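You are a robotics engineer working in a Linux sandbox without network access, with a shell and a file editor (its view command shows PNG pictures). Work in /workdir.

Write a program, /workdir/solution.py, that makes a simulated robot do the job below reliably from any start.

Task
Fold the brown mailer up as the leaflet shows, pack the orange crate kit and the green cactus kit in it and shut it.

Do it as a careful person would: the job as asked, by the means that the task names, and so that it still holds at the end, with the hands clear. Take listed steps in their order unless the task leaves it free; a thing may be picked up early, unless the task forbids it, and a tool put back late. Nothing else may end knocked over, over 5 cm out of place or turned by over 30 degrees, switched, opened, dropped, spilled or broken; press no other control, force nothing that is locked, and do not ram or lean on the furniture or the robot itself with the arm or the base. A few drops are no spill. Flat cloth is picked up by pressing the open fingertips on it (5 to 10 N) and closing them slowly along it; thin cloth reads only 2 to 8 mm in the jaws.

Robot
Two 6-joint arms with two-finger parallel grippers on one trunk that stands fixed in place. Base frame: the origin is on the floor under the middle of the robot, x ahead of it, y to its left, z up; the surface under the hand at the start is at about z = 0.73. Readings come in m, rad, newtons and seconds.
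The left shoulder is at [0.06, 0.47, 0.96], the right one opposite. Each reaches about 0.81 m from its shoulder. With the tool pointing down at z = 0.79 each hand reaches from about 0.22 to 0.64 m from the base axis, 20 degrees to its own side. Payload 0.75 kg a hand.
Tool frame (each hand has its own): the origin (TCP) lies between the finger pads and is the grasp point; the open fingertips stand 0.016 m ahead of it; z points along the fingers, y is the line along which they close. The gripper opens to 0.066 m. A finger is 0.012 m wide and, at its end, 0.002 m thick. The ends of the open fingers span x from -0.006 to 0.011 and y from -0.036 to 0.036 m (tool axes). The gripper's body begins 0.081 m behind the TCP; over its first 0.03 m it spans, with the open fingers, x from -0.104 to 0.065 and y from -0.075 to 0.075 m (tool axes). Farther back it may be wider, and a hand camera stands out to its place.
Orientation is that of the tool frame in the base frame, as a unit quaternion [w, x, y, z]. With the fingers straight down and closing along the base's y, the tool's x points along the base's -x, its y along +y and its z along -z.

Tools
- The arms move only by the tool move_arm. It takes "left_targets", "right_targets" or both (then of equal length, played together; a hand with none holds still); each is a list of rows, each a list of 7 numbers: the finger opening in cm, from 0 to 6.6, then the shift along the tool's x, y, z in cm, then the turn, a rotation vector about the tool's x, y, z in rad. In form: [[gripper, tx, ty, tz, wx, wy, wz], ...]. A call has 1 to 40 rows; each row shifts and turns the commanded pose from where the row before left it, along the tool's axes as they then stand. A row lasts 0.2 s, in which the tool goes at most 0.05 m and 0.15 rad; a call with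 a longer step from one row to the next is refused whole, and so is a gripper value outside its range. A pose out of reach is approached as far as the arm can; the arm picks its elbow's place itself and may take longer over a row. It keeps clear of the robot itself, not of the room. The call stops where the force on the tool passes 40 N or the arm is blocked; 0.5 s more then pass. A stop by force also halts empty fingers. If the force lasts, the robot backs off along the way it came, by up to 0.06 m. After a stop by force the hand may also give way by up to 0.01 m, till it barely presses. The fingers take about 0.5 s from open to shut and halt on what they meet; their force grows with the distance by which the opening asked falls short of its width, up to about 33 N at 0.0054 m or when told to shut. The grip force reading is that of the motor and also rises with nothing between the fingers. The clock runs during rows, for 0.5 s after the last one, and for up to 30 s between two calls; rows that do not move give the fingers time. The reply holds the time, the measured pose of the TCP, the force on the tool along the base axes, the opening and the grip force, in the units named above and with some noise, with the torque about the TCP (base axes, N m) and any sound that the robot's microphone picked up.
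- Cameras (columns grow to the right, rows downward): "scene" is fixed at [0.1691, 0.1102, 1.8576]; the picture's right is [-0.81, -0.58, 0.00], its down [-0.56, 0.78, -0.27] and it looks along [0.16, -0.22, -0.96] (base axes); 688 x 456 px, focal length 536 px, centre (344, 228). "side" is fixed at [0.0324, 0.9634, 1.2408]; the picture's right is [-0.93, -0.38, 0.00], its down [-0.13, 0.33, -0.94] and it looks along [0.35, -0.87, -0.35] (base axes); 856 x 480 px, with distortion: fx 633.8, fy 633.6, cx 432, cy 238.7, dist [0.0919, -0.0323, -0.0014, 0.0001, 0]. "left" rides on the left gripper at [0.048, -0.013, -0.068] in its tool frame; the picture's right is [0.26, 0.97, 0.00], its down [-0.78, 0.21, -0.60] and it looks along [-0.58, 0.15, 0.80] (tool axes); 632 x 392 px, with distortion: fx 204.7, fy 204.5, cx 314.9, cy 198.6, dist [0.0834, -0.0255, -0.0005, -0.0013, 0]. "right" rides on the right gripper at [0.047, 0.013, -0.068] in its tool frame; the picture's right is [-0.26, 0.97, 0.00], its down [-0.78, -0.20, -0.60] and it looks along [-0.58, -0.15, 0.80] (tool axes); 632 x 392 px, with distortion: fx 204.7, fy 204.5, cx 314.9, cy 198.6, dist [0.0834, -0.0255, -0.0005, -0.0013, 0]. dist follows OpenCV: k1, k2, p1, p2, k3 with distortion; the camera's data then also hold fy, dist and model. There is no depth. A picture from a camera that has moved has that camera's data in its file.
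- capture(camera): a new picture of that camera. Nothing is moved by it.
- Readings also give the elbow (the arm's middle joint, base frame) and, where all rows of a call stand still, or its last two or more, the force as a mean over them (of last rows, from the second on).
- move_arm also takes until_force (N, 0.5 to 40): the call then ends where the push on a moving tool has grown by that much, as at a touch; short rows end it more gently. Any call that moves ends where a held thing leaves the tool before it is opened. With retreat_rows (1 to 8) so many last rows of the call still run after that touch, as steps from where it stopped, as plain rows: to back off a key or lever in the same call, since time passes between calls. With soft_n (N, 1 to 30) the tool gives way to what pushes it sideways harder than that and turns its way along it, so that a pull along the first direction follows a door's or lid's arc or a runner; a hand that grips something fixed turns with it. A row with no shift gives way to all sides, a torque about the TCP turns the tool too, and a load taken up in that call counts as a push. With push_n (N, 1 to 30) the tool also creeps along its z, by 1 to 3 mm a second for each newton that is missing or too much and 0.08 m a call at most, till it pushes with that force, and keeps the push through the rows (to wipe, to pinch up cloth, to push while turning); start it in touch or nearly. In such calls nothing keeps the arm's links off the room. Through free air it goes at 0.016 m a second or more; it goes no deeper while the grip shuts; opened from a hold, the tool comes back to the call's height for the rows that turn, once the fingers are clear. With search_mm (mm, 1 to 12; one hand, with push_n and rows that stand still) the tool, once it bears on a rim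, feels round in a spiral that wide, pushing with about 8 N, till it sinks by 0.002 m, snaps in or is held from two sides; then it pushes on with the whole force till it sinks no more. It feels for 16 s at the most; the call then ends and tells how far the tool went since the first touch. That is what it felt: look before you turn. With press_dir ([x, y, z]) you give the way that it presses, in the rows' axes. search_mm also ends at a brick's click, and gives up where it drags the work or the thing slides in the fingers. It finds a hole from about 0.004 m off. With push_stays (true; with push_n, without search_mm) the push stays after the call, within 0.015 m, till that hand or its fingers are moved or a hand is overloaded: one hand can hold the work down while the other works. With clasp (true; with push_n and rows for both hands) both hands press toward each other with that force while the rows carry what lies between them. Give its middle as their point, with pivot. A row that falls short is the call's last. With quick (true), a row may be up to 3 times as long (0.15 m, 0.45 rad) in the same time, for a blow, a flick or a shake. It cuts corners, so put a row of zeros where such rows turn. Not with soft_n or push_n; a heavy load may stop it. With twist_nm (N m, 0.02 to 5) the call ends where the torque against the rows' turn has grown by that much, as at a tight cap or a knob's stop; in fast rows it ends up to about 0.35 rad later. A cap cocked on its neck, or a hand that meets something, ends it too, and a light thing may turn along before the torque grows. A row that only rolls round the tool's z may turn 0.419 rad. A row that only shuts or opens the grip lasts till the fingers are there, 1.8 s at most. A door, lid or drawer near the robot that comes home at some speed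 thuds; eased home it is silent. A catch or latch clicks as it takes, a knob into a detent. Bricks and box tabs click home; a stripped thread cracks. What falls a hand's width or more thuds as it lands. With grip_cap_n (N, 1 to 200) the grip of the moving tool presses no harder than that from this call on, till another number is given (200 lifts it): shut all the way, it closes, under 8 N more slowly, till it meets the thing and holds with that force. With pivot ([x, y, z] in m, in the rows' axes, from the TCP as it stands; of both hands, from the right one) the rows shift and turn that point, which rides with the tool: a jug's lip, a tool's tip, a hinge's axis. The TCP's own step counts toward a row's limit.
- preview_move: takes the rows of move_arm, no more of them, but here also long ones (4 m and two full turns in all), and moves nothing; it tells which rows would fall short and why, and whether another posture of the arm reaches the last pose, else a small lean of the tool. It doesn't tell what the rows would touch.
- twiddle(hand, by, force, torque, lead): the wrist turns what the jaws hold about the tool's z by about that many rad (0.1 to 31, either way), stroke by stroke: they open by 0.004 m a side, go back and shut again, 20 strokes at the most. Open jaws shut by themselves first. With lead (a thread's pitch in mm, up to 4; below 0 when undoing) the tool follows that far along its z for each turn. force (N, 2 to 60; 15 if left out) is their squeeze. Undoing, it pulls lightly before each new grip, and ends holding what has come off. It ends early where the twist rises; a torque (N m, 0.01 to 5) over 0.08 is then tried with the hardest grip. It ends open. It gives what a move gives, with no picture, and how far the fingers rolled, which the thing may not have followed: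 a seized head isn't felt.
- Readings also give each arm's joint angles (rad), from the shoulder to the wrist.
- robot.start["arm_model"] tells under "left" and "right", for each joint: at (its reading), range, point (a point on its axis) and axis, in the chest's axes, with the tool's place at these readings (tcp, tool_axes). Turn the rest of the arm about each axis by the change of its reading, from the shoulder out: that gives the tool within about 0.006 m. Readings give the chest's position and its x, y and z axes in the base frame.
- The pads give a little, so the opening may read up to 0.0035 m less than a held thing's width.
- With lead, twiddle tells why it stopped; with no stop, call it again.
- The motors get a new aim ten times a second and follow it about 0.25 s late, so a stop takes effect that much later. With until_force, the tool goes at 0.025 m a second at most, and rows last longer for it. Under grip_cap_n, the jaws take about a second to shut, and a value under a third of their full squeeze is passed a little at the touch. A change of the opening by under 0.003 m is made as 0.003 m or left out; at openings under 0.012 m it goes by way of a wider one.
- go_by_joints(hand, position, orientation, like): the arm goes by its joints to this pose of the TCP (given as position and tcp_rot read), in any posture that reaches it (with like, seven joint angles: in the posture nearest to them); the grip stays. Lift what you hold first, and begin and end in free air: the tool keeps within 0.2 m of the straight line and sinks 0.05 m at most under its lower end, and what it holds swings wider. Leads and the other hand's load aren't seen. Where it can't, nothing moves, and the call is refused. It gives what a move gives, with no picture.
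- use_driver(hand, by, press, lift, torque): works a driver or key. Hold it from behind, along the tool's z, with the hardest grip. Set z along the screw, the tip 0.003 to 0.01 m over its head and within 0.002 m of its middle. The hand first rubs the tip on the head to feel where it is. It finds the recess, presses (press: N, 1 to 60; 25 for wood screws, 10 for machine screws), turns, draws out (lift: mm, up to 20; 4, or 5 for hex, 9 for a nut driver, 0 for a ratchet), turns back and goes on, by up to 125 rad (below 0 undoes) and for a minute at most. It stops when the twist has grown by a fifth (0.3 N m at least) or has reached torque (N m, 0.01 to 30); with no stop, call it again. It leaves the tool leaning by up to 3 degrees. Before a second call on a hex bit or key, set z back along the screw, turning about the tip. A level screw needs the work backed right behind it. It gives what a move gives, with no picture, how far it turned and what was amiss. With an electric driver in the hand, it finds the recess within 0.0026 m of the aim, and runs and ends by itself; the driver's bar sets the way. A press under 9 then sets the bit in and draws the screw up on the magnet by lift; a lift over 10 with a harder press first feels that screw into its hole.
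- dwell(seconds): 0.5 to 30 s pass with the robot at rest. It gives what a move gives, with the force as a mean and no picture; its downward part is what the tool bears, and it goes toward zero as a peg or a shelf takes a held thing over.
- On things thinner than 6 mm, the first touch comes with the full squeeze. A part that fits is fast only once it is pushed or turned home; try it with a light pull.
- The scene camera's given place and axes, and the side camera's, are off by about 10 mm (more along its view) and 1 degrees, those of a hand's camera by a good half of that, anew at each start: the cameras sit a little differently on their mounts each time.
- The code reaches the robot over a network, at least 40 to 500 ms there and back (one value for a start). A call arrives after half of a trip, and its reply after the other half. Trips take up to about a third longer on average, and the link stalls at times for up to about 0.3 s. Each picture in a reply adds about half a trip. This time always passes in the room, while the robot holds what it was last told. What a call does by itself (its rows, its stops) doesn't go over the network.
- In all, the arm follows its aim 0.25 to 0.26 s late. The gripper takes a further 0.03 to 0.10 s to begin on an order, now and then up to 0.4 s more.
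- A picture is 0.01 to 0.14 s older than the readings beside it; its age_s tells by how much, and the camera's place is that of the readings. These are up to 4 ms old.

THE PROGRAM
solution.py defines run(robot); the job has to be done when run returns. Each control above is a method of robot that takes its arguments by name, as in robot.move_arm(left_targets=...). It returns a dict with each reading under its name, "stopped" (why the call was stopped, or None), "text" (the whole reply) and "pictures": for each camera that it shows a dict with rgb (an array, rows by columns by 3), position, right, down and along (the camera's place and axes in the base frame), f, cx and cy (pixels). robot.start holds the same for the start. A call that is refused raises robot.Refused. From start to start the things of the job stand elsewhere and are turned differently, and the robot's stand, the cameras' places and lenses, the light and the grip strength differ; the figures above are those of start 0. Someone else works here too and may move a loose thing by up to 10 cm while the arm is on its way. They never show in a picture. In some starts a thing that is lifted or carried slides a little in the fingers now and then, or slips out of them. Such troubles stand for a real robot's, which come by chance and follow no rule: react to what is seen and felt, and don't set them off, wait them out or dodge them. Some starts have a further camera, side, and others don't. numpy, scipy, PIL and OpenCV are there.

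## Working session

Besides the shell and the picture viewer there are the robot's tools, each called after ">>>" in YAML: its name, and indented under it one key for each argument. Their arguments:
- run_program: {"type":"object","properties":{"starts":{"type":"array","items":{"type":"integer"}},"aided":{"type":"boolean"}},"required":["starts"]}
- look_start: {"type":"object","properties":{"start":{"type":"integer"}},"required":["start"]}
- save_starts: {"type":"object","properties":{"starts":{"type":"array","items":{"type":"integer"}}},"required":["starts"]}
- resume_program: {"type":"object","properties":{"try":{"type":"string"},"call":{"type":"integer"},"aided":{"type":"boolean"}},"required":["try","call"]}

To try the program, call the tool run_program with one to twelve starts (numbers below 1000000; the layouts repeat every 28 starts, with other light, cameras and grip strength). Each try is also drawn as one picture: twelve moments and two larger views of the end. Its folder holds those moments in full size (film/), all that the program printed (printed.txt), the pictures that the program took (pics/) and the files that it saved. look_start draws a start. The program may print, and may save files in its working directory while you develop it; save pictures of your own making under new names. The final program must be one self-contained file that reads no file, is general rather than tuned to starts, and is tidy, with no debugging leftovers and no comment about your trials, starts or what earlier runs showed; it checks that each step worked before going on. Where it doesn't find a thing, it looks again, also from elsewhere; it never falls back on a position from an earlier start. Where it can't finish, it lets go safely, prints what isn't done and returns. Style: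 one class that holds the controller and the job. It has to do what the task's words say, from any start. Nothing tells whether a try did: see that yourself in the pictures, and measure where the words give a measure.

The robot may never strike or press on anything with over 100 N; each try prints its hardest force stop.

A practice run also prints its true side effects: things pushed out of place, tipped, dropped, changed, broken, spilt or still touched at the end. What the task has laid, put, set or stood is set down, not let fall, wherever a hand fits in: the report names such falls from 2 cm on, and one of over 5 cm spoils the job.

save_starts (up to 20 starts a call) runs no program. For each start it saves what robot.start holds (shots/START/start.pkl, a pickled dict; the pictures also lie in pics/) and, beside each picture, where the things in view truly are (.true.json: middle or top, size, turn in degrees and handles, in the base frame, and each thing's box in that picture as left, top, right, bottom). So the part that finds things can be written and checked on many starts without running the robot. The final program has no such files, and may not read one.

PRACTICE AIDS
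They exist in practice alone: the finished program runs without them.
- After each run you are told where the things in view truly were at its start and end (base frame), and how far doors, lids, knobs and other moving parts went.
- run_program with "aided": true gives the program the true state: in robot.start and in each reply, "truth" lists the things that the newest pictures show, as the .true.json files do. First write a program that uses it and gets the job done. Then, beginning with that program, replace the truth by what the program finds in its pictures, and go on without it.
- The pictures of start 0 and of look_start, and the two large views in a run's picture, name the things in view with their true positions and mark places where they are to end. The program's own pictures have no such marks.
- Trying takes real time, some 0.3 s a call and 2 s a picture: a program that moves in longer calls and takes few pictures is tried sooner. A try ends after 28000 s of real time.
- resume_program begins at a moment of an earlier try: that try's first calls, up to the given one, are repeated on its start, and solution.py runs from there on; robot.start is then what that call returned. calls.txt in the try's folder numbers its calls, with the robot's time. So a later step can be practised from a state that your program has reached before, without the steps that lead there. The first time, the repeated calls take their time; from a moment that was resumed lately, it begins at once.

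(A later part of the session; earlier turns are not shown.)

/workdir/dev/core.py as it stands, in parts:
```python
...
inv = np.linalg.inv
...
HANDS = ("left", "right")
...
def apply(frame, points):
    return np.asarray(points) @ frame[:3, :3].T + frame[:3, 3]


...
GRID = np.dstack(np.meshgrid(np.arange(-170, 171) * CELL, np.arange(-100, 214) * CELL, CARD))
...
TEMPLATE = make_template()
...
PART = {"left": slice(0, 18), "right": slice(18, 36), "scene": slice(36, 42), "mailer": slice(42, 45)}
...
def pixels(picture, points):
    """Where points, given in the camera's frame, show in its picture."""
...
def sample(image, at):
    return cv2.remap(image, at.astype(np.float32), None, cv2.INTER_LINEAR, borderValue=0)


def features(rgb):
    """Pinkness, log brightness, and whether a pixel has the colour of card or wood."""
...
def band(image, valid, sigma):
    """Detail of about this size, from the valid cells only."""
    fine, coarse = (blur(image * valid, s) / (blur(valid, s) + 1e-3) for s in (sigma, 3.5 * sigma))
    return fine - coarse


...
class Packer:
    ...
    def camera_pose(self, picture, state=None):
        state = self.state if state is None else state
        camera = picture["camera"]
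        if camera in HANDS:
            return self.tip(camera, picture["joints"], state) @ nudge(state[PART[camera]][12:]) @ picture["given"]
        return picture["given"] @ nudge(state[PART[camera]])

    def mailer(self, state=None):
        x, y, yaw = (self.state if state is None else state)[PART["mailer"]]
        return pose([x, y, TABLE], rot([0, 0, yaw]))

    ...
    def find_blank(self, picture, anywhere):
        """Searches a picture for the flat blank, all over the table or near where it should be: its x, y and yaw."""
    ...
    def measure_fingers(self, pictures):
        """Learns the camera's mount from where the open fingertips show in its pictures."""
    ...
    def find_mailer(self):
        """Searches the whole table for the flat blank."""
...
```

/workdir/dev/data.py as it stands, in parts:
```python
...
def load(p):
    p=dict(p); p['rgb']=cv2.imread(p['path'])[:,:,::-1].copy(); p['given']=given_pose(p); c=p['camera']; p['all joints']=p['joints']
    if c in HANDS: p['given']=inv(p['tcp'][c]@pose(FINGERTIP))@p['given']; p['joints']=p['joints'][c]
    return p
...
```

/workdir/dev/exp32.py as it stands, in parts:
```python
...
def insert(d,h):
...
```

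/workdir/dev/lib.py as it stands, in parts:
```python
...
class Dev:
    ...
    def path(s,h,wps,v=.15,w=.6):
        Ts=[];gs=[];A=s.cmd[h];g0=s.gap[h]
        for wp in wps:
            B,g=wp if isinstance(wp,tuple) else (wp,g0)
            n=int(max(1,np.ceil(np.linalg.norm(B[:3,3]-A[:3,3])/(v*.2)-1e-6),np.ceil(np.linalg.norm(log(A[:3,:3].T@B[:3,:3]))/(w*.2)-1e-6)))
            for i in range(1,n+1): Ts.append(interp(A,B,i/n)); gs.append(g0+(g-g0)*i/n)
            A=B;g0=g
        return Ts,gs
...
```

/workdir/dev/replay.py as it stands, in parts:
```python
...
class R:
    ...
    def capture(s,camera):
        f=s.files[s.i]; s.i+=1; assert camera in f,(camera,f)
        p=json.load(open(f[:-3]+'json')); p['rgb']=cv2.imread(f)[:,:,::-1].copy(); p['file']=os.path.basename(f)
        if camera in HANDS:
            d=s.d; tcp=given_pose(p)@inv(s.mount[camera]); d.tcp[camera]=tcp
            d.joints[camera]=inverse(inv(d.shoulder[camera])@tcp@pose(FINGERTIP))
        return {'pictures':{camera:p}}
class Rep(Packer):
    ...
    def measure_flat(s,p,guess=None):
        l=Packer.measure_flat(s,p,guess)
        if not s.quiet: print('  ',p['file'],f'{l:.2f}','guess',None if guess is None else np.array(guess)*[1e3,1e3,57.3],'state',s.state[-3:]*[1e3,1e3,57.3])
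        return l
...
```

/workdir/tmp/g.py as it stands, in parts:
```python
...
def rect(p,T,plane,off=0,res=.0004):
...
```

```bash
cd /workdir; cat runs/117_start314/printed.txt; cat runs/117_start318/printed.txt; cat src/s_sides.py
```

```text
A try to lift the lid did not work: the mailer is not to be seen.
A try to lift the lid did not work: the mailer is not to be seen.
A try to lift the lid did not work: the mailer is not to be seen.
A try to lift the front wall did not work: its check failed.
A try to fold the left ears did not work: its check failed.
A try to fold the right side wall did not work: stopped in row 3 (right hand): the force on the tool passed its limit at 43 N (the readings are from after the stop); the commanded pose is now the measured one.
A try to fold the right side wall did not work: the side wall does not close.
A try to shut the lid did not work: the lid does not swing down.
A try to shut the lid did not work: the lid does not swing down.
A try to shut the lid did not work: the mailer is not to be seen.
A try to shut the lid did not work: the mailer is not to be seen.
A try to shut the lid did not work: the mailer is not to be seen.
A try to shut the lid did not work: the mailer is not to be seen.
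Stopped, could not shut the lid: the mailer is not to be seen. Not done: shut the lid
A try to calibrate the arms did not work: its check failed.
A try to calibrate the arms did not work: its check failed.
A try to calibrate the arms did not work: its check failed.
A try to calibrate the arms did not work: its check failed.
A try to calibrate the arms did not work: its check failed.
A try to calibrate the arms did not work: its check failed.
Stopped, could not calibrate the arms: its check failed. Not done: calibrate the arms; move the kits aside; lay the blank square; calibrate the arms; lift the lid; lift the front wall; fold the back wall; fold the front wall; fold the right ears; fold the left ears; fold the left side wall; fold the right side wall; pack the orange kit; pack the green kit; fold the left wing; bend the tuck flap; fold the right wing; shut the lid
class Sides:
    def raise_side(self, hand):
        """Pries a side flap up and swings it against the ears; it springs back to where the jaws can get under it."""
        def under(outer, top, inner, along):
            x, z = ([88, 1.5] + 63 * ray(outer) + 7 * ray(outer + top)
                    + along * ray(outer + top + inner) + 3.5 * ray(outer + top + inner - 90))
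            return self.spot(hand, (x, -16, max(z, 3)), 180, 45, 90)

        def edge():
            return self.on(hand, "inner", (220, 0, 0), {})[2]

        outer, top, inner = flap = [own(hand, name) for name in SIDE_FLAP]
        for _ in range(3):
            if edge() < 9:
                self.fold.update({outer: 0, top: 0})
                self.pry(hand, self.swinger(hand, "inner", -14, 90), 62, 56, 11)
                self.flat -= set(flap)
                self.fold[inner] = 23
                self.fly(gap=OPEN, **{hand: self.spot(hand, (250, -16, 65), 180, 55, 90)})
                self.look(outer, inner)
        expect(edge() >= 9, "the side flap's edge did not come up")
        self.touched.update(flap)
        first = under(0, 0, np.clip(edge() - 7, 6, 13), 54)
        self.fly(gap=0, **{hand: [self.spot(hand, (250, -16, 55), 180, 55, 90), self.beside(hand, first, 28, 0, 0)]})
        self.move(speed=0.07, **{hand: [first, under(2, 3, 20, 50), under(8, 6, 26, 42), under(20, 8, 30, 38),
                                        under(40, 8, 30, 38), under(60, 8, 30, 38), under(84, 8, 34, 38)]})
        self.move(speed=0.12, **{hand: [under(60, 5, 20, 38), under(40, 0, 15, 38), under(30, 0, 10, 42)]})
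        self.fold.update({outer: 32, top: 6, inner: 22})
        self.fly(gap=0.057, **{hand: [self.beside(hand, under(30, 0, 10, 42), 45, 0, -10),
                                      self.spot(hand, (255, -16, 90), 180, 50, 90)]})
        self.look(outer, inner)
        expect(self.side_raised(hand), "the side flap did not come up")

    def curl(self, hand):
        """How far a side flap's inner wall is bent in against its outer wall."""
        return self.angle(hand, "top") + self.angle(hand, "inner")

    def side_raised(self, hand):
        outer = self.angle(hand, "outer")
        return outer >= 18 and self.curl(hand) >= min(4, 34 - outer)

    def on_strip(self, hand, outer, slope, back=0, gap=0, push=0):
        """A key frame with the inner wall between the fingers and their tips at the outer wall's top crease."""
        x, z = [88, 1.5] + 63 * ray(outer) + (back - 1) * ray(slope)
        frame = self.spot(hand, (x, -18, z), 180, slope, 90) @ pose(rotation=turn(1, min(11 - 0.3 * slope, 0)))
        return frame, gap / 1000, self.toward(hand, -push * np.insert(ray(outer), 1, 0))

    def curl_side(self, hand):
        """Clamps the inner wall and the narrow top strip as one, and bends the crease that they hang on."""
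        def at(*key, **more):
            return self.on_strip(hand, *key, **more)

        start, curl = self.angle(hand, "outer"), self.curl(hand)
        slope = np.clip(start + max(curl - 22, min(curl + 4, 8)), 42, 75)
        self.move(speed=0.1, **{hand: [at(start, slope + 10, 85, 60), at(start, slope + 8, 40, 56),
                                       at(start, slope + 2, 0, 40), at(start, slope, 0, 14)]})
        expect(self.pinch(hand), "the jaws missed the side flap")
        self.move(spin=0.5, rest=2, **{hand: [at(start - 3, slope + 15, push=2), at(24, 76, push=3),
                                              at(14, 88, push=3), at(8, 96, push=2)]})
        self.probe("twist")
        self.move(speed=0.1, **{hand: [at(22, 86), at(38, 84), at(29, 80)]})
        self.fold.update({own(hand, "outer"): 30, own(hand, "top"): 44, own(hand, "inner"): 8})

    def let_side_go(self, hand):
        self.grip(hand, 0.04)
        self.fold[own(hand, "outer")] = 30
        self.move(speed=0.15, **{hand: self.on_strip(hand, 36, 80, 75, 50)})
        self.fly(gap=0.057, **{hand: [self.spot(hand, (225, -16, 115), 180, 60, 90),
                                      self.spot(hand, (215, -16, 70), 180, 47, 90)]})
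        self.look(own(hand, "outer"), own(hand, "inner"))
        expect(self.curl(hand) > 35, "the side flap did not curl")

    def hold_upright(self, hand, wall, force):
        """Pinches a wall's folded ear from above, draws the wall upright by it and presses the ear on the floor.

        Without a force it eases the wall back instead, to where friction keeps it.
        """
        ear, sign = wall + " ear", 1 if wall == "back" else -1

        def at(angle, height=0):
            point = self.on(hand, ear, (123, sign * (89 - 2.5 * sign), 1.5), {wall: angle, ear: 90})
            frame = self.spot(hand, point + [0, -0.18 * height, height], 180, 87, -90)
            return frame @ pose(rotation=turn(1, angle - 70 if wall == "back" else 82 - angle))

        self.fly(gap=0.056, **{hand: at(self.fold[wall], 45)})
        self.look(wall)
        start = self.fold[wall]
        self.move(speed=0.12, **{hand: [self.beside(hand, at(start), 3, 0, 0), (at(start), 0.012)]})
        expect(self.pinch(hand), f"the jaws missed the {ear}")
        keys = zip(np.linspace(start, 94, 4), max(force, 4) * np.array([0.5, 0.7, 0.9, 1]))
        self.move(speed=0.04, spin=0.3, rest=1, **{hand: [(at(angle), 0, [0, 0, -down]) for angle, down in keys]})
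        self.fold[wall] = 91
        if not force:
            self.move(speed=0.02, spin=0.15, rest=1, **{hand: at(90)})
            self.fold[wall] = 87

    def ease_ear(self, hand):
        """Lets the back wall give a little: with its ear on the floor it leans into the inner wall's way."""
        stop = pose(self.tip(hand)[:3, 3], self.goal[hand][0][:3, :3])
        for rise in range(14):
            self.move(**{hand: (raised(stop, rise), 0, self.toward(hand, [-1, 0, -5]))})
            self.probe("eased")
            if (self.tip(hand) - stop)[2, 3] > 0.0026:
                break
        self.fold["back"] = 88

    def leave_ear(self, hand):
        frame = self.goal[hand][0]
        self.move(**{hand: frame})
        self.grip(hand, 0.038)
        self.move(speed=0.1, **{hand: frame @ pose(mm(0, 0, -60))})

    def stand_walls(self, hand):
        """The hand leaves the floor, draws the front wall upright and then keeps the back wall so."""
        self.lift(hand, by=100)
        self.fly(gap=0.04, **{hand: [self.spot(hand, (70, -40, 140), 180, 85, 150),
                                     self.spot(hand, (90, -40, 140), 180, 90, 0)]})
        self.look("front")
        for _ in range(3):
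            if self.fold["front"] < 86:
                self.hold_upright(hand, "front", 0)
                self.leave_ear(hand)
                self.probe("front")
            self.hold_upright(hand, "back", 13)
            self.probe("back")
            self.look("back", "front")
            if self.fold["back"] > 86 and self.fold["front"] > 83:
                return
            self.leave_ear(hand)
        raise RuntimeError("the walls do not stand upright")

    def across_side(self, hand, pad, slope, gap, force=(0, 0)):
        """A key frame with the jaws across a side wall; the outer fingertip and the force are given as (x, z)."""
        x, z = pad + gap / 2 * ray(slope + 90)
        frame = self.spot(hand, (x, np.interp(slope, [57, 85], [-16, -9]), z), 180, slope, 90)
        frame = frame @ pose(rotation=turn(1, np.interp(slope, [50, 80], [-5, -21])))
        return frame, gap / 1000, self.toward(hand, [force[0], 0, force[1]])

    def behind_side(self, hand, outer, slope, below, push):
        """A key frame with the outer fingertip behind the outer wall, so far below its top."""
        pad = [88, 1.5] + 63 * ray(outer) + 1.5 * ray(outer - 90) - below * ray(max(slope, outer))
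        return self.across_side(hand, pad, slope, 57, push * ray(outer + 90))

    def astride_side(self, hand, height, slope, gap, down=2.0, inward=0.0):
        return self.across_side(hand, np.array([89.5, height]), slope, gap, (-inward, -down))

    def close_side(self, hand):
        """Comes in low: the upper fingertip tips the inner wall over the ears, and the outer wall follows."""
        entry = [self.across_side(hand, np.array(pad), 44, 57) for pad in ((220, 16), (160, 16))]
        self.fly(gap=0.057, **{hand: entry[0][0]})
        self.move(speed=0.08, **{hand: entry[1:] + [self.behind_side(hand, *key) for key in (
            (26, 44, 8, 1), (40, 44, 10, 1.5), (52, 46, 12, 1.5))]})
        self.fold.update({own(hand, "outer"): 80, own(hand, "top"): 54, own(hand, "inner"): 20,
                          own(hand, "back ear"): 86, own(hand, "front ear"): 86})
        self.probe("closed")

    def roll_over(self, hand):
        """The lower fingertip stands the outer wall up, the upper one swings the inner wall down behind the ears."""
        share = 0 if self.latched else 0.7
        keys = [self.behind_side(hand, *key) for key in ((70, 50, 13, 1.5), (82, 54, 14, 2), (91, 57, 16, 2.5))]
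        self.move(speed=0.08, **self.braced(hand, *keys, share=share))
        self.probe("up")
        if not self.latched:
            self.fold[own(hand, "outer")] = 88
            self.look()
            self.move(speed=0.05, **self.braced(hand, self.behind_side(hand, 91, 57, 16, 2.8), share=share))
            self.probe("up")
        self.fold.update({own(hand, "outer"): 90, own(hand, "top"): 81, own(hand, "inner"): 98,
                          own(hand, "back ear"): 90, own(hand, "front ear"): 90})
        for keys in (((46, 65, 60, 1.5, 2), (34, 73, 55, 2, 1.5), (26, 81, 47, 2, 1), (21, 89, 38, 2, 0)),
                     ((20, 92, 32, 1, 0), (20, 88, 24, 1, 0), (20, 85, 18, 1, 0), (20, 85, 14, 1, 0))):
            path = [self.astride_side(hand, *key) for key in keys]
            self.move(speed=0.04, spin=0.3, **self.braced(hand, *path, share=share))
            self.probe("in")
            expect(self.lag(hand) < 0.018, "the side wall does not roll")

    def clamp_side(self, hand, height=22, lean=0):
        """Shuts the jaws on a rolled side wall and leaves them, without force, where they have got to."""
        frame = self.astride_side(hand, height, 90 + lean, 10)[0]
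        self.move(speed=0.1, **{hand: frame})
        expect(0.005 < self.grip(hand, 0) < 0.014, "the side wall does not close")
        self.move(**{hand: pose(self.tip(hand)[:3, 3], frame[:3, :3])})
        self.probe("clamped")

    def rock(self, hand):
        """Rocks the clamped jaws inward: that shears the inner wall down; let go, its tabs find their slots."""
        def at(lean, force):
            return pose(point, self.astride_side(hand, 22, 90 + lean, 10)[0][:3, :3]), None, [0, 0, -force]

        point = self.goal[hand][0][:3, 3]
        self.move(spin=0.3, rest=2, **{hand: [(self.goal[hand][0], None, [0, 0, -6]), at(8, 7)]})
        self.probe("rocked")
        self.move(spin=0.3, **{hand: at(5, 3)})
        self.grip(hand, 0.022)
        self.move(**{hand: at(0, 0)})
        self.probe("opened")

    def carry(self, hand, place):
        """Moves the box, by the wall that is in the jaws, to a place and turns it square."""
        held = inv(self.mailer()) @ self.goal[hand][0]
        self.state[PART["mailer"]] = *place, rad(-90)
        self.doubt(0.004, 2)
        self.move(speed=0.06, spin=0.3, **{hand: self.mailer() @ held})
        self.grip(hand, 0.03)

    def straighten(self, hand, place):
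        """Takes a box that has been pushed askew by its front wall, and sets it square in its place again."""
        def at(back):
            return self.nip(hand, "front", (35, -102), 112, up=-1, back=back)

        over = (130, -50, 140), 180, 70, 20
        self.fly(gap=0.04, **{hand: [self.spot(hand, *over), at(65)]})
        self.look("front")
        self.move(speed=0.1, **{hand: [at(50), at(0)]})
        expect(self.pinch(hand), "the jaws missed the front wall")
        self.carry(hand, place)
        self.move(speed=0.1, **{hand: at(65)})
        self.fly(**{hand: self.spot(hand, *over)})
        self.stand_by(*HANDS)
        self.doubt(0.008, 5)
        self.look("front")

    def tamp(self, hand):
        """Presses on a rolled wall from above, harder and harder, until its tabs drop in."""
        rim = self.spot(hand, (84.5, -7, 67), 180, 86, 90) @ pose(rotation=turn(1, -21))
        self.grip(hand, 0)
        self.fly(**{hand: raised(rim, 14)})
        for force in (4, 8, 14, 20):
            self.move(speed=0.04, rest=2, **{hand: [rim, (rim, 0, [0, 0, -force])]})
            self.probe(f"tamp {force}")
            if "click" in self.heard:
                break
        self.lift(hand, by=30)

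    def latch(self, hand):
        """Rocks a rolled wall, gripping it nearer and nearer to its top, until its tabs are heard to click home."""
        for height in (22, 34, 42, 42, 47, 42, 47, 42):
            if "click" not in self.heard:
                self.clamp_side(hand, height, -5)
                self.rock(hand)
        self.grip(hand, 0.022)
        self.move(speed=0.1, **{hand: (self.astride_side(hand, 85, 90, 10)[0], 0.03)})
        if "click" not in self.heard:
            self.look(*(own(hand, name) for name in SIDE_FLAP))
            if self.angle(hand, "outer") > 80:
                self.tamp(hand)
        if "click" in self.heard:
            self.latched.add(hand)

    def fold_side(self, hand):
        """Stands the outer wall up, rolls the inner wall over the ears and presses its tabs into the floor.

        The front and back walls must stand upright for that; until a finished side keeps them so, the other hand does.
        """
        holder, first = OTHER[hand], not self.latched
        if apart(self.mailer(), WORK)[1] > rad(10) and own(hand, "inner") not in self.flat:
            self.straighten(holder, SIDE_AT[hand])
        self.heard = ""
        self.hold_floor(holder, 15 if first else 24, -17, 68, SIDE_AT[hand], 0.008 if first else 0.02)
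        self.fly(gap=OPEN, **{hand: self.spot(hand, (190, -20, 110), 180, 80, 90)})
        if self.side_raised(hand):
            self.fly(gap=0.057, **{hand: self.spot(hand, (255, -16, 90), 180, 50, 90)})
        else:
            self.raise_side(hand)
        curled = self.curl(hand) > 78
        if not curled:
            self.curl_side(hand)
        if first:
            self.stand_walls(holder)
        if not curled:
            self.let_side_go(hand)
        self.close_side(hand)
        if first:
            self.ease_ear(holder)
        self.roll_over(hand)
        self.latch(hand)
        if first:
            self.leave_ear(holder)
            self.fly(**{holder: self.spot(holder, (140, -40, 140), 180, 90, 0)})
        else:
            self.leave_floor(holder)
        self.stand_by(holder)
        if hand in self.latched:
            self.fly(gap=0.04, **{hand: self.astride_side(hand, 85, 90, 10)[0]})
            self.look()
            self.clamp_side(hand)
            self.carry(hand, SIDE_AT[holder] if first else PACKING_AT)
            self.lift(hand, by=70)
        self.fly(**{hand: self.spot(hand, (150, -25, 130), 180, 80, 80)})
        self.stand_by(hand)
        self.look(*(own(hand, name) for name in SIDE_FLAP), "back", "front")
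        return hand in self.latched
```

```bash
cd /workdir; cat > dev/rect.py <<'E'
import sys,time; sys.path.insert(0,'/workdir/dev')
from replay import *
class M(Rep):
    def calibrate(self):
        pictures=[self.capture('scene')]
        for i in range(6): pictures+=[self.capture(h) for h in HANDS]
        for hand in HANDS: self.measure_fingers([p for p in pictures if p['camera']==hand])
        self.measure_flat(pictures[0],self.find_blank(pictures[0],False))
        rows=[]
        for p in pictures[1:5]:
            f=features(p['rgb'])
            pts=apply(inv(self.camera_pose(p))@self.mailer(),GRID)
            at=pixels(p,pts); top=sample(f,at); rgb=sample(p['rgb'],at)
            v=(top[...,2]>0.99).astype(np.float32)
            a=band(top[...,0],v,3)*v; b=band(top[...,1],v,2)*v
            g=lambda x,s: np.dstack(3*[np.clip(128+x*s,0,255).astype(np.uint8)])
            rows.append(np.hstack([rgb,g(v,100),g(a,8000),g(b,1500)]))
            m=p['rgb'][v.shape[0]//2:,:].reshape(-1,3); print(p['file'],np.median(rgb[v>0],0) if v.any() else None, v.mean(), np.median(rgb.reshape(-1,3),0))
        rows.append(np.hstack([g(TEMPLATE[0],50),g(TEMPLATE[0],50),g(band(TEMPLATE[0],np.ones_like(v),3),200),g(band(TEMPLATE[1],np.ones_like(v),2),1500)]))
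        im=np.vstack(rows); print(im.shape); cv2.imwrite('/workdir/rect.png',cv2.resize(im[:,:,::-1],None,fx=1400/im.shape[1],fy=1400/im.shape[1],interpolation=cv2.INTER_AREA))
d=M(sys.argv[1],int(sys.argv[2])); print(d.find_mailer()); d.calibrate()
E
python3 dev/rect.py 117 318
```

```text
   002_scene.png 0.44 guess None state [416.5  23.6 167.3]
True
   003_scene.png 0.44 guess [416.5  23.6 167.3] state [418.4  22.8 167.4]
005_left.png [178. 150. 104.] 0.82251525 [173. 146. 100.]
006_right.png [156. 132.  93.] 0.8457609 [153. 128.  90.]
009_left.png [161. 139.  98.] 0.93101966 [151. 131.  93.]
010_right.png [149. 124.  88.] 0.7983451 [138. 115.  81.]
(1570, 1364, 3)
```

View /workdir/rect.png

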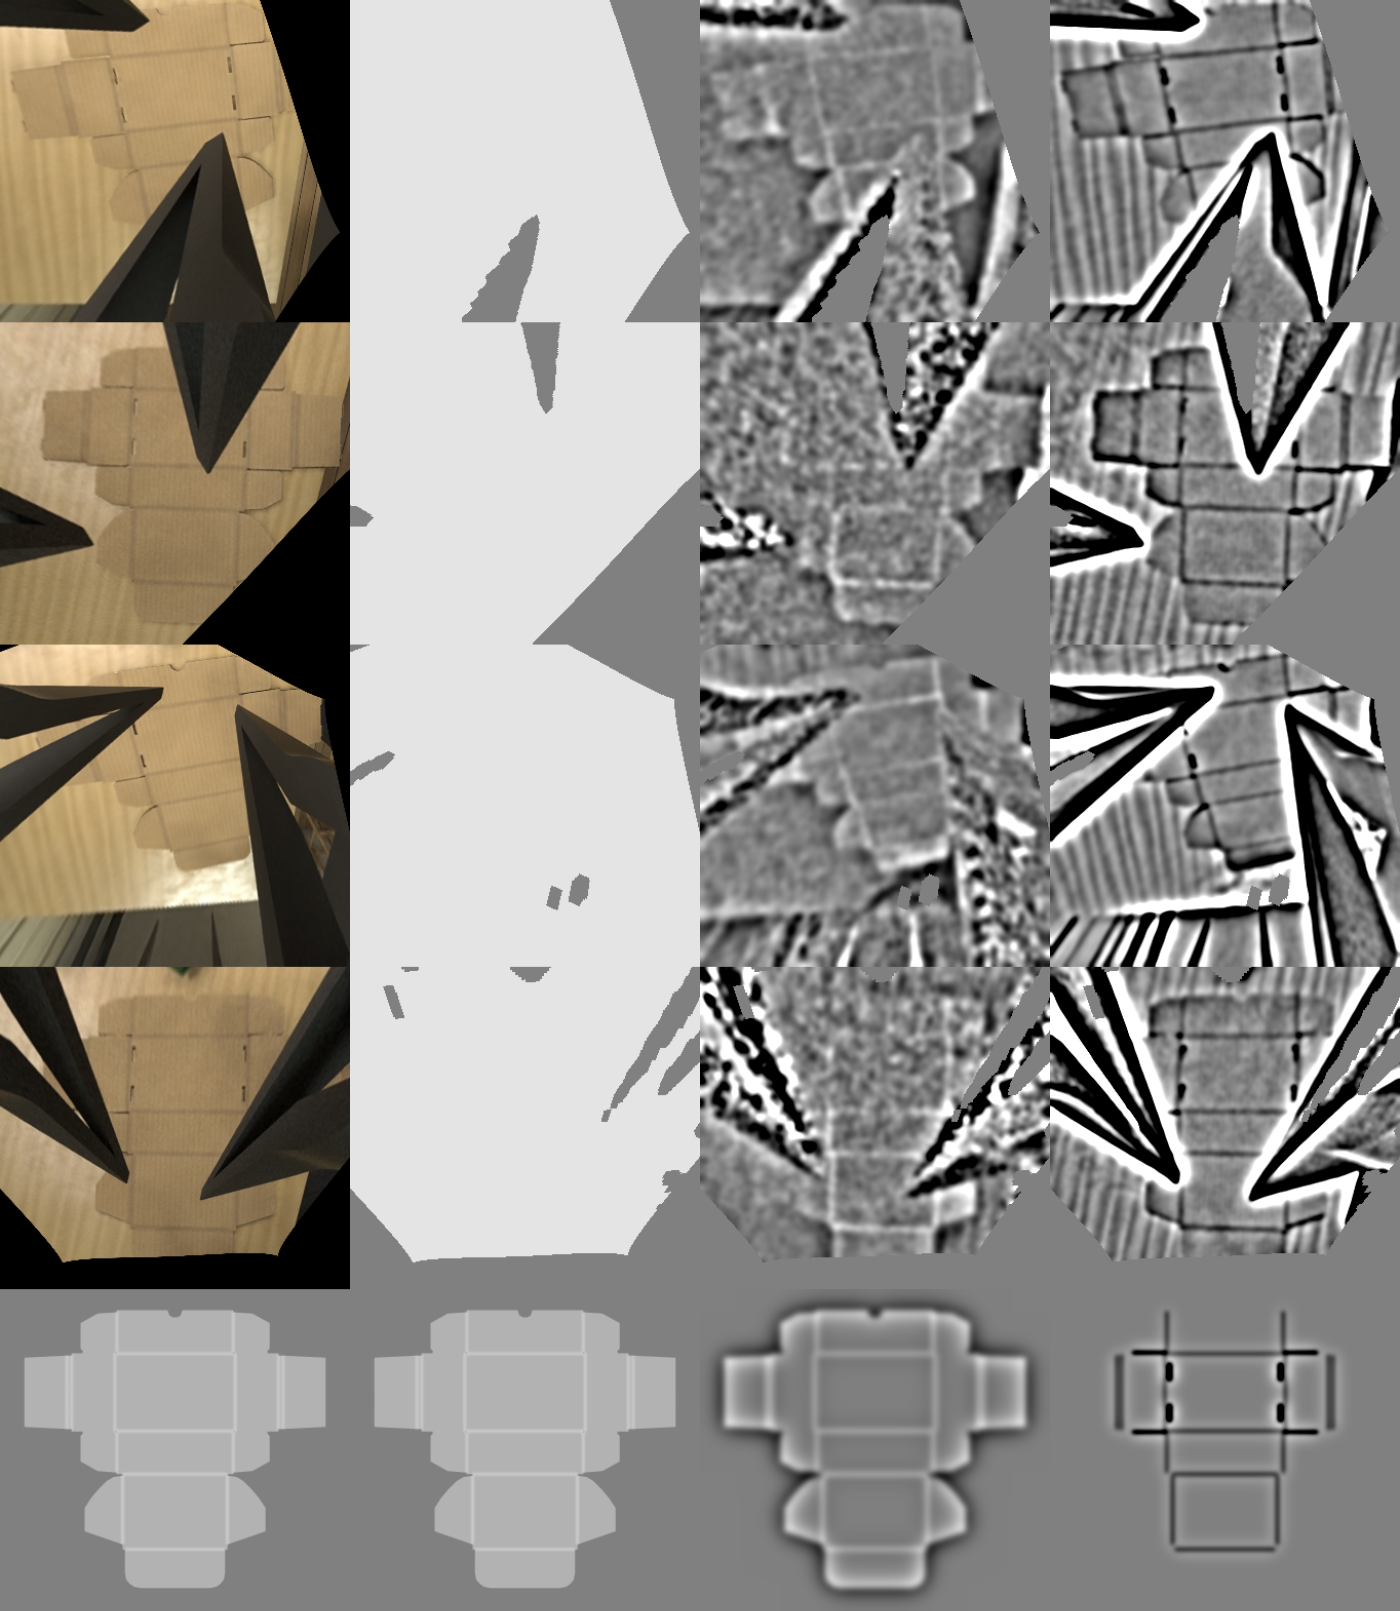

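```bash
cd /workdir; grep -n "features(" src/*.py; grep -n "def look" -A75 src/*.py | cut -d- -f3- | head -220; ls runs | grep -E "^11[57]_"
```

```text
src/c_vision.py:31:def features(rgb):
src/c_vision.py:54:    top = sample(features(picture["rgb"]), pixels(picture, points))
src/c_vision.py:81:    seen, prior, move = features(picture["rgb"]), inv(spread), np.zeros(6)
src/d_edges.py:93:    sharp = edge_maps(features(view["rgb"])) * view["free"]
src/d_edges.py:99:def look_up(maps, at, normal=None):
    """Values at pixels; of a stack of edge maps, from the one for this normal."""
    column, row = (np.clip(at[..., i] + 0.5, 0, maps.shape[-1 - i] - 1).astype(int) for i in (0, 1))
    if normal is None:
        return maps[row, column]
    direction = np.round(np.arctan2(normal[..., 1], normal[..., 0]) / np.pi * DIRECTIONS).astype(int)
    return maps[direction % DIRECTIONS, row, column]


def project(view, frames, chosen):
    """Pixels of edge points, the edges' normals there, and how much each point is worth."""
    frames = view["back"] @ frames
    at = pixels(view, placed(frames, chosen, EDGE))
    step = pixels(view, placed(frames, chosen, EDGE + EDGE_STEP * ALONG)) - at
    length = norm(step, axis=-1) + 1e-6
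    return at, step[..., ::-1] * [1, -1] / length[..., None], np.minimum(length / 6, 1)


def shown(view, shape):
    """The edge points that should show in a view."""
    frames, every = shape_frames(shape[None]), np.arange(len(EDGE))
    return every[in_sight(view["back"] @ frames, every)[0]]


def surprise(deviation):
    return 2 * np.log1p(np.square(deviation) / 2)


def search_place(views, shape, trust, shift, swing):
    """The shape at its best place within a shift and a swing; `trust` weighs the panels' edges."""
    coarse = 1 + (shift > 0.02) + (shift > 0.06)
    span = np.linspace(-1, 1, 2 * int(shift / 0.002 / coarse) + 1)
    shifts = np.dstack(np.meshgrid(span, span, 0)).reshape(-1, 3)
    every = [shown(view, shape)[::2 * coarse - 1] for view in views]
    maps = [view["soft"] if coarse == 1 else np.array([blur(plane, 0.7 * coarse * view["width"]) * coarse ** 2
                                                       for plane in view["soft"]]) for view in views]
    best = (-np.inf, shape)
    for share in np.linspace(-1, 1, 2 * int(swing / 0.015 / coarse) + 1):
        turned = shape + np.eye(len(shape))[2] * share * swing
        frames, score = shape_frames(turned[None]), -surprise(3 * np.hypot(norm(shifts, axis=1), share))
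        for view, chosen, soft in zip(views, every, maps):
            _, normal, worth = project(view, frames, chosen)
            points = placed(view["back"] @ frames, chosen, EDGE) + shift * shifts[:, None] @ view["back"][:3, :3].T
            score = score + look_up(soft, pixels(view, points), normal) @ (worth[0] * trust[OWNER[chosen]])
        if score.max() > best[0]:
            best = score.max(), turned + np.r_[shift * shifts[score.argmax(), :2], np.zeros(len(shape) - 2)]
    return best[1]


def search_angle(views, shape, number, angles, cost, trust):
    """The shape with one crease at the best of these angles; `trust` weighs the panels' edges."""
    shapes = np.tile(shape, (len(angles), 1))
    shapes[:, 2 + number] = angles
    frames, chosen = shape_frames(shapes), np.flatnonzero(trust[OWNER] > 0)
    score = -cost - 1e3 * (placed(frames, chosen, EDGE)[..., 2].min(1) < TABLE - 0.004)
    for view in views:
        at, normal, worth = project(view, frames, chosen)
        worth = worth * in_sight(view["back"] @ frames, chosen) * trust[OWNER[chosen]]
        score = score + np.sum(look_up(view["soft"], at, normal) * worth, 1)
    return shapes[score.argmax()]


def refine(views, shape, expected, spread, widths):
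    """Draws a shape onto the edges nearest to its own; each camera may give a little too."""
    count, reach = len(shape), np.arange(-7.0, 8)
    slack = np.concatenate([view["slack"] for view in views])
    nudges = np.zeros(len(slack))
    every = [shown(view, shape) for view in views]
    for width in widths:
        frames = shape_frames(shape + np.vstack([np.zeros(count), 1e-5 * np.eye(count)]))
        offset = np.r_[expected - shape, -nudges]
        prior = 1 / (np.r_[spread, slack] ** 2 + offset ** 2 / 4)
        information, pull = np.diag(prior), prior * offset
        for i, (view, chosen) in enumerate(zip(views, every)):
            own_part = slice(6 * i, 6 * i + 6)
            backs = [nudge(nudges[own_part] + step) @ view["back"] for step in 1e-5 * np.eye(7, 6, -1)]

src/n_tracking.py:31:    def look(self, *names):
        """Sees where the mailer stands and how its creases are; the named ones may be far from what is expected."""
        self.touched.update(names)
        views = [with_edges(self.view(camera)) for camera in ("scene", *HANDS)]
        expect(self.track(views, names), "the mailer is not to be seen")
        return views

    def track(self, views, names):
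        """Fits the mailer to the views: near where it should be or, failing that, farther and farther off.

        It is also tried whether the named creases have stayed as they were last seen.
        """
        def fit(start, fold, slack):
            expected = np.r_[place, rad([fold[name] for name in NAMES[1:]])]
            shape = fit_shape(views, start, expected, slack)
            if norm((shape - start)[:3] * [1, 1, 0.15]) > 0.005:
                shape = fit_shape(views, shape, expected, slack)
            return likeness_of(views, shape), shape

        fixed = {own(hand, part) for hand in self.latched for part in (*LATCHED, "front", "back")} | self.flat
        slack = np.array([0.7 if name in fixed | {"floor"} else 15 if name in names else 3 for name in NAMES])
        sure = np.maximum.reduce([slack, slack[PARENTS], slack[PARENTS[PARENTS]]]) < 4
        place = self.state[PART["mailer"]]
        hoped = np.r_[place, rad([self.fold[name] for name in NAMES[1:]])]
        best = (0.07, None)
        for shift, swing in (3 * np.array(self.unsure), (0.12, rad(45)), (0.14, np.pi)):
            start = search_place(views[:1] if shift > 0.06 else views, hoped, 0.2 + 0.8 * sure, shift, swing)
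            fits = [best, fit(start, self.fold, slack)]
            if names:
                likeness, shape = fit(start, self.last_seen, np.minimum(slack, 3))
                bent = any(abs(self.fold[name] - self.last_seen[name]) > 8 for name in NAMES)
                self.note_down(f"hoped {fits[1][0]:.3f} unchanged {likeness:.3f} {bent}")
                fits.append((likeness + (-0.015 if bent else 0.008), shape))
            best = max(fits, key=lambda one: one[0])
            if best[0] > 0.13:
                break
        self.likeness, shape = best
        if shape is not None:
            self.state[PART["mailer"]], self.unsure = shape[:3], UNSURE
            self.fold.update(zip(NAMES[1:], np.clip(np.degrees(shape[3:]), *LIMITS.T)))
            self.fold.update(dict.fromkeys(self.flat, 0.0))
            self.last_seen = dict(self.fold)
        return shape is not None
115_start281
115_start283
115_start288
115_start289
115_start291
115_start295
115_start299
115_start300
115_start301
115_start302
115_start304
115_start305
117_start308
117_start310
117_start312
117_start313
117_start314
117_start315
117_start318
117_start320
117_start321
117_start322
117_start324
117_start325
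```

>>> save_starts:
  starts: [308,310,312,313,315,320,321,322,324,325,288]

```text
shots/308: start.pkl, pics/000_scene.true.json, pics/000_right.true.json, pics/000_left.true.json, pics/000_side.true.json
shots/310: start.pkl, pics/000_scene.true.json, pics/000_right.true.json, pics/000_left.true.json, pics/000_side.true.json
shots/312: start.pkl, pics/000_scene.true.json, pics/000_right.true.json, pics/000_left.true.json, pics/000_side.true.json
shots/313: start.pkl, pics/000_scene.true.json, pics/000_right.true.json, pics/000_left.true.json, pics/000_side.true.json
shots/315: start.pkl, pics/000_scene.true.json, pics/000_right.true.json, pics/000_left.true.json, pics/000_side.true.json
shots/320: start.pkl, pics/000_scene.true.json, pics/000_right.true.json, pics/000_left.true.json, pics/000_side.true.json
shots/321: start.pkl, pics/000_scene.true.json, pics/000_right.true.json, pics/000_left.true.json, pics/000_side.true.json
shots/322: start.pkl, pics/000_scene.true.json, pics/000_right.true.json, pics/000_left.true.json, pics/000_side.true.json
shots/324: start.pkl, pics/000_scene.true.json, pics/000_right.true.json, pics/000_left.true.json, pics/000_side.true.json
shots/325: start.pkl, pics/000_scene.true.json, pics/000_right.true.json, pics/000_left.true.json, pics/000_side.true.json
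shots/288: start.pkl, pics/000_scene.true.json, pics/000_right.true.json, pics/000_left.true.json, pics/000_side.true.json
```

```bash
cd /workdir; sed -n 55,98p src/d_edges.py; sed -n 1,30p src/n_tracking.py; cat dev/ed.py | head -20
cat > dev/cal_all.py <<'E'
import sys,time; sys.path.insert(0,'/workdir/dev')
from replay import *
class M(Rep):
    quiet=True
    def note_down(s,t): s.log.append(t)
    def probe(s,t): pass
for n in sys.argv[2:]:
    d=M(sys.argv[1],int(n)); d.log=[]
    try: a=d.find_mailer(); b=d.calibrate()
    except AssertionError as e: print(n,'assert',e); continue
    t=[x for x in json.load(open(f'/workdir/shots/{n}/pics/000_scene.true.json'))['things'] if x['name']=='brown mailer'][0]
    print(n,a,b,' '.join(d.log),'| scene',d.state[PART['scene']]*1000,'| L',d.state[PART['left']][:6]*1000,'| R',d.state[PART['right']][:6]*1000,flush=True)
E
(python3 dev/cal_all.py 117 308 310 312 313 314 315 > /tmp/a0.txt 2>&1 & python3 dev/cal_all.py 117 318 320 321 322 324 325 > /tmp/b0.txt 2>&1; wait); cat /tmp/a0.txt /tmp/b0.txt
```

```text
    back = inv(frames)
    eyes = back[..., :3, 3]
    sight = eyes[:, OWNER[chosen]] - EDGE[chosen]
    points = placed(frames, chosen, EDGE)
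    clear = (sight[..., 2] * (EDGE[chosen, 2] - CARD / 2) > 0) | (np.sum(sight * OUTWARD[chosen], -1) > 0)
    for number in range(len(NAMES)):
        here = points @ back[:, number, :3, :3].transpose(0, 2, 1) + eyes[:, number, None]
        depth, height = here[..., 2] - CARD / 2, eyes[:, number, None, 2] - CARD / 2
        crossing = here + (eyes[:, number, None] - here) * (depth / (depth - height + 1e-9))[..., None]
        met = look_up(LABELS, (crossing - GRID[0, 0])[..., :2] / CELL)
        clear &= (depth * height > 0) | (met != number) | (OWNER[chosen] == number)
    return clear & (points[..., 2] > 0.02)


def edge_maps(seen):
    """For each direction, how clearly an edge with that normal runs through each pixel."""
    span = np.dstack(np.meshgrid(*2 * [np.arange(-5.0, 6)]))
    normals = [ray(180 * k / DIRECTIONS) for k in range(DIRECTIONS)]
    power = 0
    for channel, width, least in ((1, 0.65, 0.014), (0, 1.3, 0.004)):
        slopes, image = [], seen[..., channel].copy()
        for normal in normals:
            across, along = span @ normal, span @ [-normal[1], normal[0]]
            kernel = across * np.exp(-(across / width) ** 2 / 2 - (along / 2.6) ** 2 / 2)
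            slopes.append(cv2.filter2D(image, -1, kernel / np.sum(kernel * across)) ** 2)
        grain = np.median(np.max(slopes, 0)[::4, ::4][seen[::4, ::4, 2] > 0].tolist() + [0])
        clutter = [blur(slopes[k - DIRECTIONS // 2], 3) for k in range(DIRECTIONS)]
        power = power + np.array(slopes) / np.float32(least ** 2 + 6 * grain + 3 * np.array(clutter))
    maps, best = [], power.max(0)
    for plane, normal in zip(power, normals):
        beside = [cv2.warpAffine(plane, np.c_[np.eye(2), step * normal], plane.shape[::-1]) for step in (-1, 1)]
        maps.append((plane >= np.maximum(*beside)) * (plane > 0.7 * best) * plane / (plane + 1))
    return np.array(maps, np.float32)


def with_edges(view):
    """A view with its edges, sharp and softened, and with how far its camera may be off."""
    width, shift, swing = (2.2, 1.2, 4) if view["camera"] in HANDS else (1.0, 0.8, 0.1)
    sharp = edge_maps(features(view["rgb"])) * view["free"]
    soft = [np.minimum(blur(plane, width) * 2.5 * width, 1) for plane in sharp]
    soft = np.array([(plane - 0.7 * blur(plane, 6) - 0.1) * view["free"] for plane in soft])
    return dict(view, sharp=sharp, soft=soft, width=width, slack=np.repeat(mm(shift, swing), 3))


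# The gripper as blocks in the fingertips' frame (mm): two corners of each. A finger's y counts from its pad.
FINGER = [((-6, -1, 1), (6, 3, 0)), ((-29, -1, -72), (29, 32, -100))]
BLOCKS = [((-26, -77, -95), (24, 77, -135)), ((-116, -24, -98), (-20, 24, -168)), ((-50, -45, -130), (45, 45, -245))]
CAMERA_BLOCK = ((25, -30, -66), (66, 30, -104))


class Tracking:
    def robot_parts(self, hand):
        """Clouds of points whose hulls cover an arm: its fingers first."""
        tip, q = self.tip(hand), self.joints[hand]
        finger = np.vstack([block(part, self.readings[hand + "_finger_gap"]) for part in FINGER])
        parts = [apply(tip, part) for part in (finger, finger * [1, -1, 1], *map(block, BLOCKS + [CAMERA_BLOCK]))]
        elbow = apply(self.shoulder[hand], rot([0, 0, q[0]]) @ rot([0, q[1] + UPPER_ARM_BEND, 0]) @ [0, 0, UPPER_ARM])
        ball = 0.04 * np.array([[*np.cos(a) * ray(b), np.sin(a)] for a in (-1, 0, 1) for b in range(0, 360, 45)])
        return parts + [np.vstack([ball + end for end in (elbow, apply(tip, [0, 0, -HAND - FINGERTIP[2]]))])]

    def view(self, camera):
        """A picture, and the part of it that the robot leaves free."""
        view = self.capture(camera)
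        back = inv(self.camera_pose(view))
        free = np.zeros(view["rgb"].shape[:2], np.uint8)
        free[4:-4, 4:-4] = 1
        for hand in HANDS:
            for part in self.robot_parts(hand)[:2 if hand == camera else None]:
                points = apply(back, part)
                at = np.clip(pixels(view, points[points[:, 2] > 0.005]), -5000, 5000).astype(np.int32)
                if len(at) > 2:
                    cv2.fillConvexPoly(free, cv2.convexHull(at), 0)
        return dict(view, back=back, free=cv2.erode(free, np.ones((7, 7) if camera in HANDS else (3, 3))))

def sub(p,*pairs):
    p=p if p.startswith('/') else '/workdir/src/'+p; s=open(p).read()
    for a,b in pairs:
        assert s.count(a)==1,(p,a,s.count(a)); s=s.replace(a,b)
    open(p,'w').write(s)
def cut(p,a,b,new):
    p=p if p.startswith('/') else '/workdir/src/'+p; s=open(p).read(); i=s.index(a); j=s.index(b,i+1) if b else len(s)
    open(p,'w').write(s[:i]+new+s[j:])
308 True True s0.29 r0.61 r0.77 r0.77 r0.65 r0.63 r0.67 l0.49 l0.59 l0.41 l0.43 l0.28 l0.43 | scene [  8.4   5.2  -6.7  -0.5   7.8 -10.2] | L [-6.8 -1.1 -1.1 62.4 -4.3  9.1] | R [ -3.9  -4.9   3.9  59.2 -58.8  -6.7]
310 True True s0.39 r0.52 r0.26 r0.32 r0.37 r0.35 r0.46 l0.33 l0.39 l0.35 l0.44 l0.47 l0.59 | scene [-10.2  -5.8  -7.   17.    5.   -1. ] | L [ -9.5  -0.6  -4.5  -2.3 -17.1   0.6] | R [ -2.2  -0.7   0.2  -8.4  32.2 -50.2]
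312 True True s0.32 r0.72 r0.81 r0.78 r0.78 r0.74 r0.74 l0.27 l0.33 l0.16 l0.34 l0.26 l0.32 l0.14 | scene [ 1.2  4.4 10.9 10.   2.6 -7. ] | L [-11.6   0.3  -3.6  16.6  31.9   5.9] | R [ 22.2  -1.7  -1.2 -76.6  33.7 -46.1]
313 True True s0.71 r0.58 r0.44 r0.42 r0.49 r0.53 r0.54 l0.55 l0.44 l0.46 l0.51 l0.49 l0.72 | scene [ 6.8  6.7 13.2  6.3 12.   5.9] | L [ -6.4   1.8  -2.1  24.5 -15.3 -75.8] | R [ -0.3  -0.5   3.9 -29.3   9.4  -7.7]
314 True True s0.18 r0.68 r0.77 r0.73 r0.65 r0.64 r0.75 l0.59 l0.56 l0.44 l0.51 l0.47 l0.56 s0.18 | scene [0. 0. 0. 0. 0. 0.] | L [ -4.8   2.9  -8.   -7.1 -23.3 -20.1] | R [  2.1  -2.4   0.4 -34.6  14.6  59.1]
315 True True s0.51 r0.46 r0.29 r0.37 r0.37 r0.40 r0.57 l0.39 l0.34 l0.39 l0.32 l0.61 l0.48 | scene [  5.2  -2.3  10.3 -12.3  -2.3  -1.7] | L [ 2.8 -0.3 -0.8 -0.5 -7.3 12.7] | R [-11.5  -1.2  -1.9  47.4  -3.1  17.2]
318 True False s0.44 r0.26 r0.12 r0.29 r0.18 r0.47 r0.68 l0.22 l0.05 l0.06 l0.04 l0.25 l-0.04 r0.12 r0.19 l0.20 l0.05 l0.06 l0.01 l0.16 | scene [-1.   6.1 -2.8  6.4  7.5  1.3] | L [  3.6  -3.6  -2.9 -27.6  -2.  -95. ] | R [  0.3   1.    3.  -13.7 -16.3  43.9]
320 True True s0.48 r0.34 r0.26 r0.45 r0.40 r0.43 r0.56 l0.31 l0.29 l0.30 l0.38 l0.46 l0.50 | scene [-3.3 -0.8  6.8 10.6  3.7 11.4] | L [  0.6  -0.6  -1.  -29.2 -35.8  26.2] | R [  2.7  -1.6  -2.6 -32.1  18.7 -73.3]
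321 True True s0.34 r0.42 r0.25 r0.40 r0.30 r0.43 r0.62 l0.44 l0.33 l0.35 l0.34 l0.54 l0.73 | scene [  6.1   1.2  12.7  13.    1.2 -19.8] | L [  1.2  -0.    2.2 -10.   38.5  -5.4] | R [ -1.1  -0.3   1.1  11.2  16.7 -15.5]
322 True True s0.57 r0.53 r0.39 r0.47 r0.42 r0.52 r0.65 l0.49 l0.33 l0.51 l0.50 l0.39 l0.38 | scene [ -7.4   3.4  -8.2  10.4  11.1 -10.2] | L [  6.8  -1.3  -4.2 -46.5  14.2  17.1] | R [  3.   -0.7  -3.9 -14.9  11.8  -1.6]
324 True True s0.47 r0.46 r0.44 r0.39 r0.52 r0.56 r0.57 l0.51 l0.36 l0.42 l0.40 l0.52 l0.68 | scene [ 2.5  4.6 14.5 10.1  2.8  6.2] | L [ 0.5  2.1 -0.5 27.5 11.8  4.8] | R [  4.4   0.1  -0.2 -21.1 -16.7  17.5]
325 True True s0.57 r0.58 r0.41 r0.57 r0.50 r0.71 r0.81 l0.29 l0.30 l0.30 l0.36 l0.37 l0.48 | scene [ -5.2   4.8  -9.1  -0.3  11.6 -12. ] | L [  3.9  -1.2   0.7 -22.9  17.5  66.9] | R [-7.7  0.2 -3.9 47.5 10.8 41.3]
```

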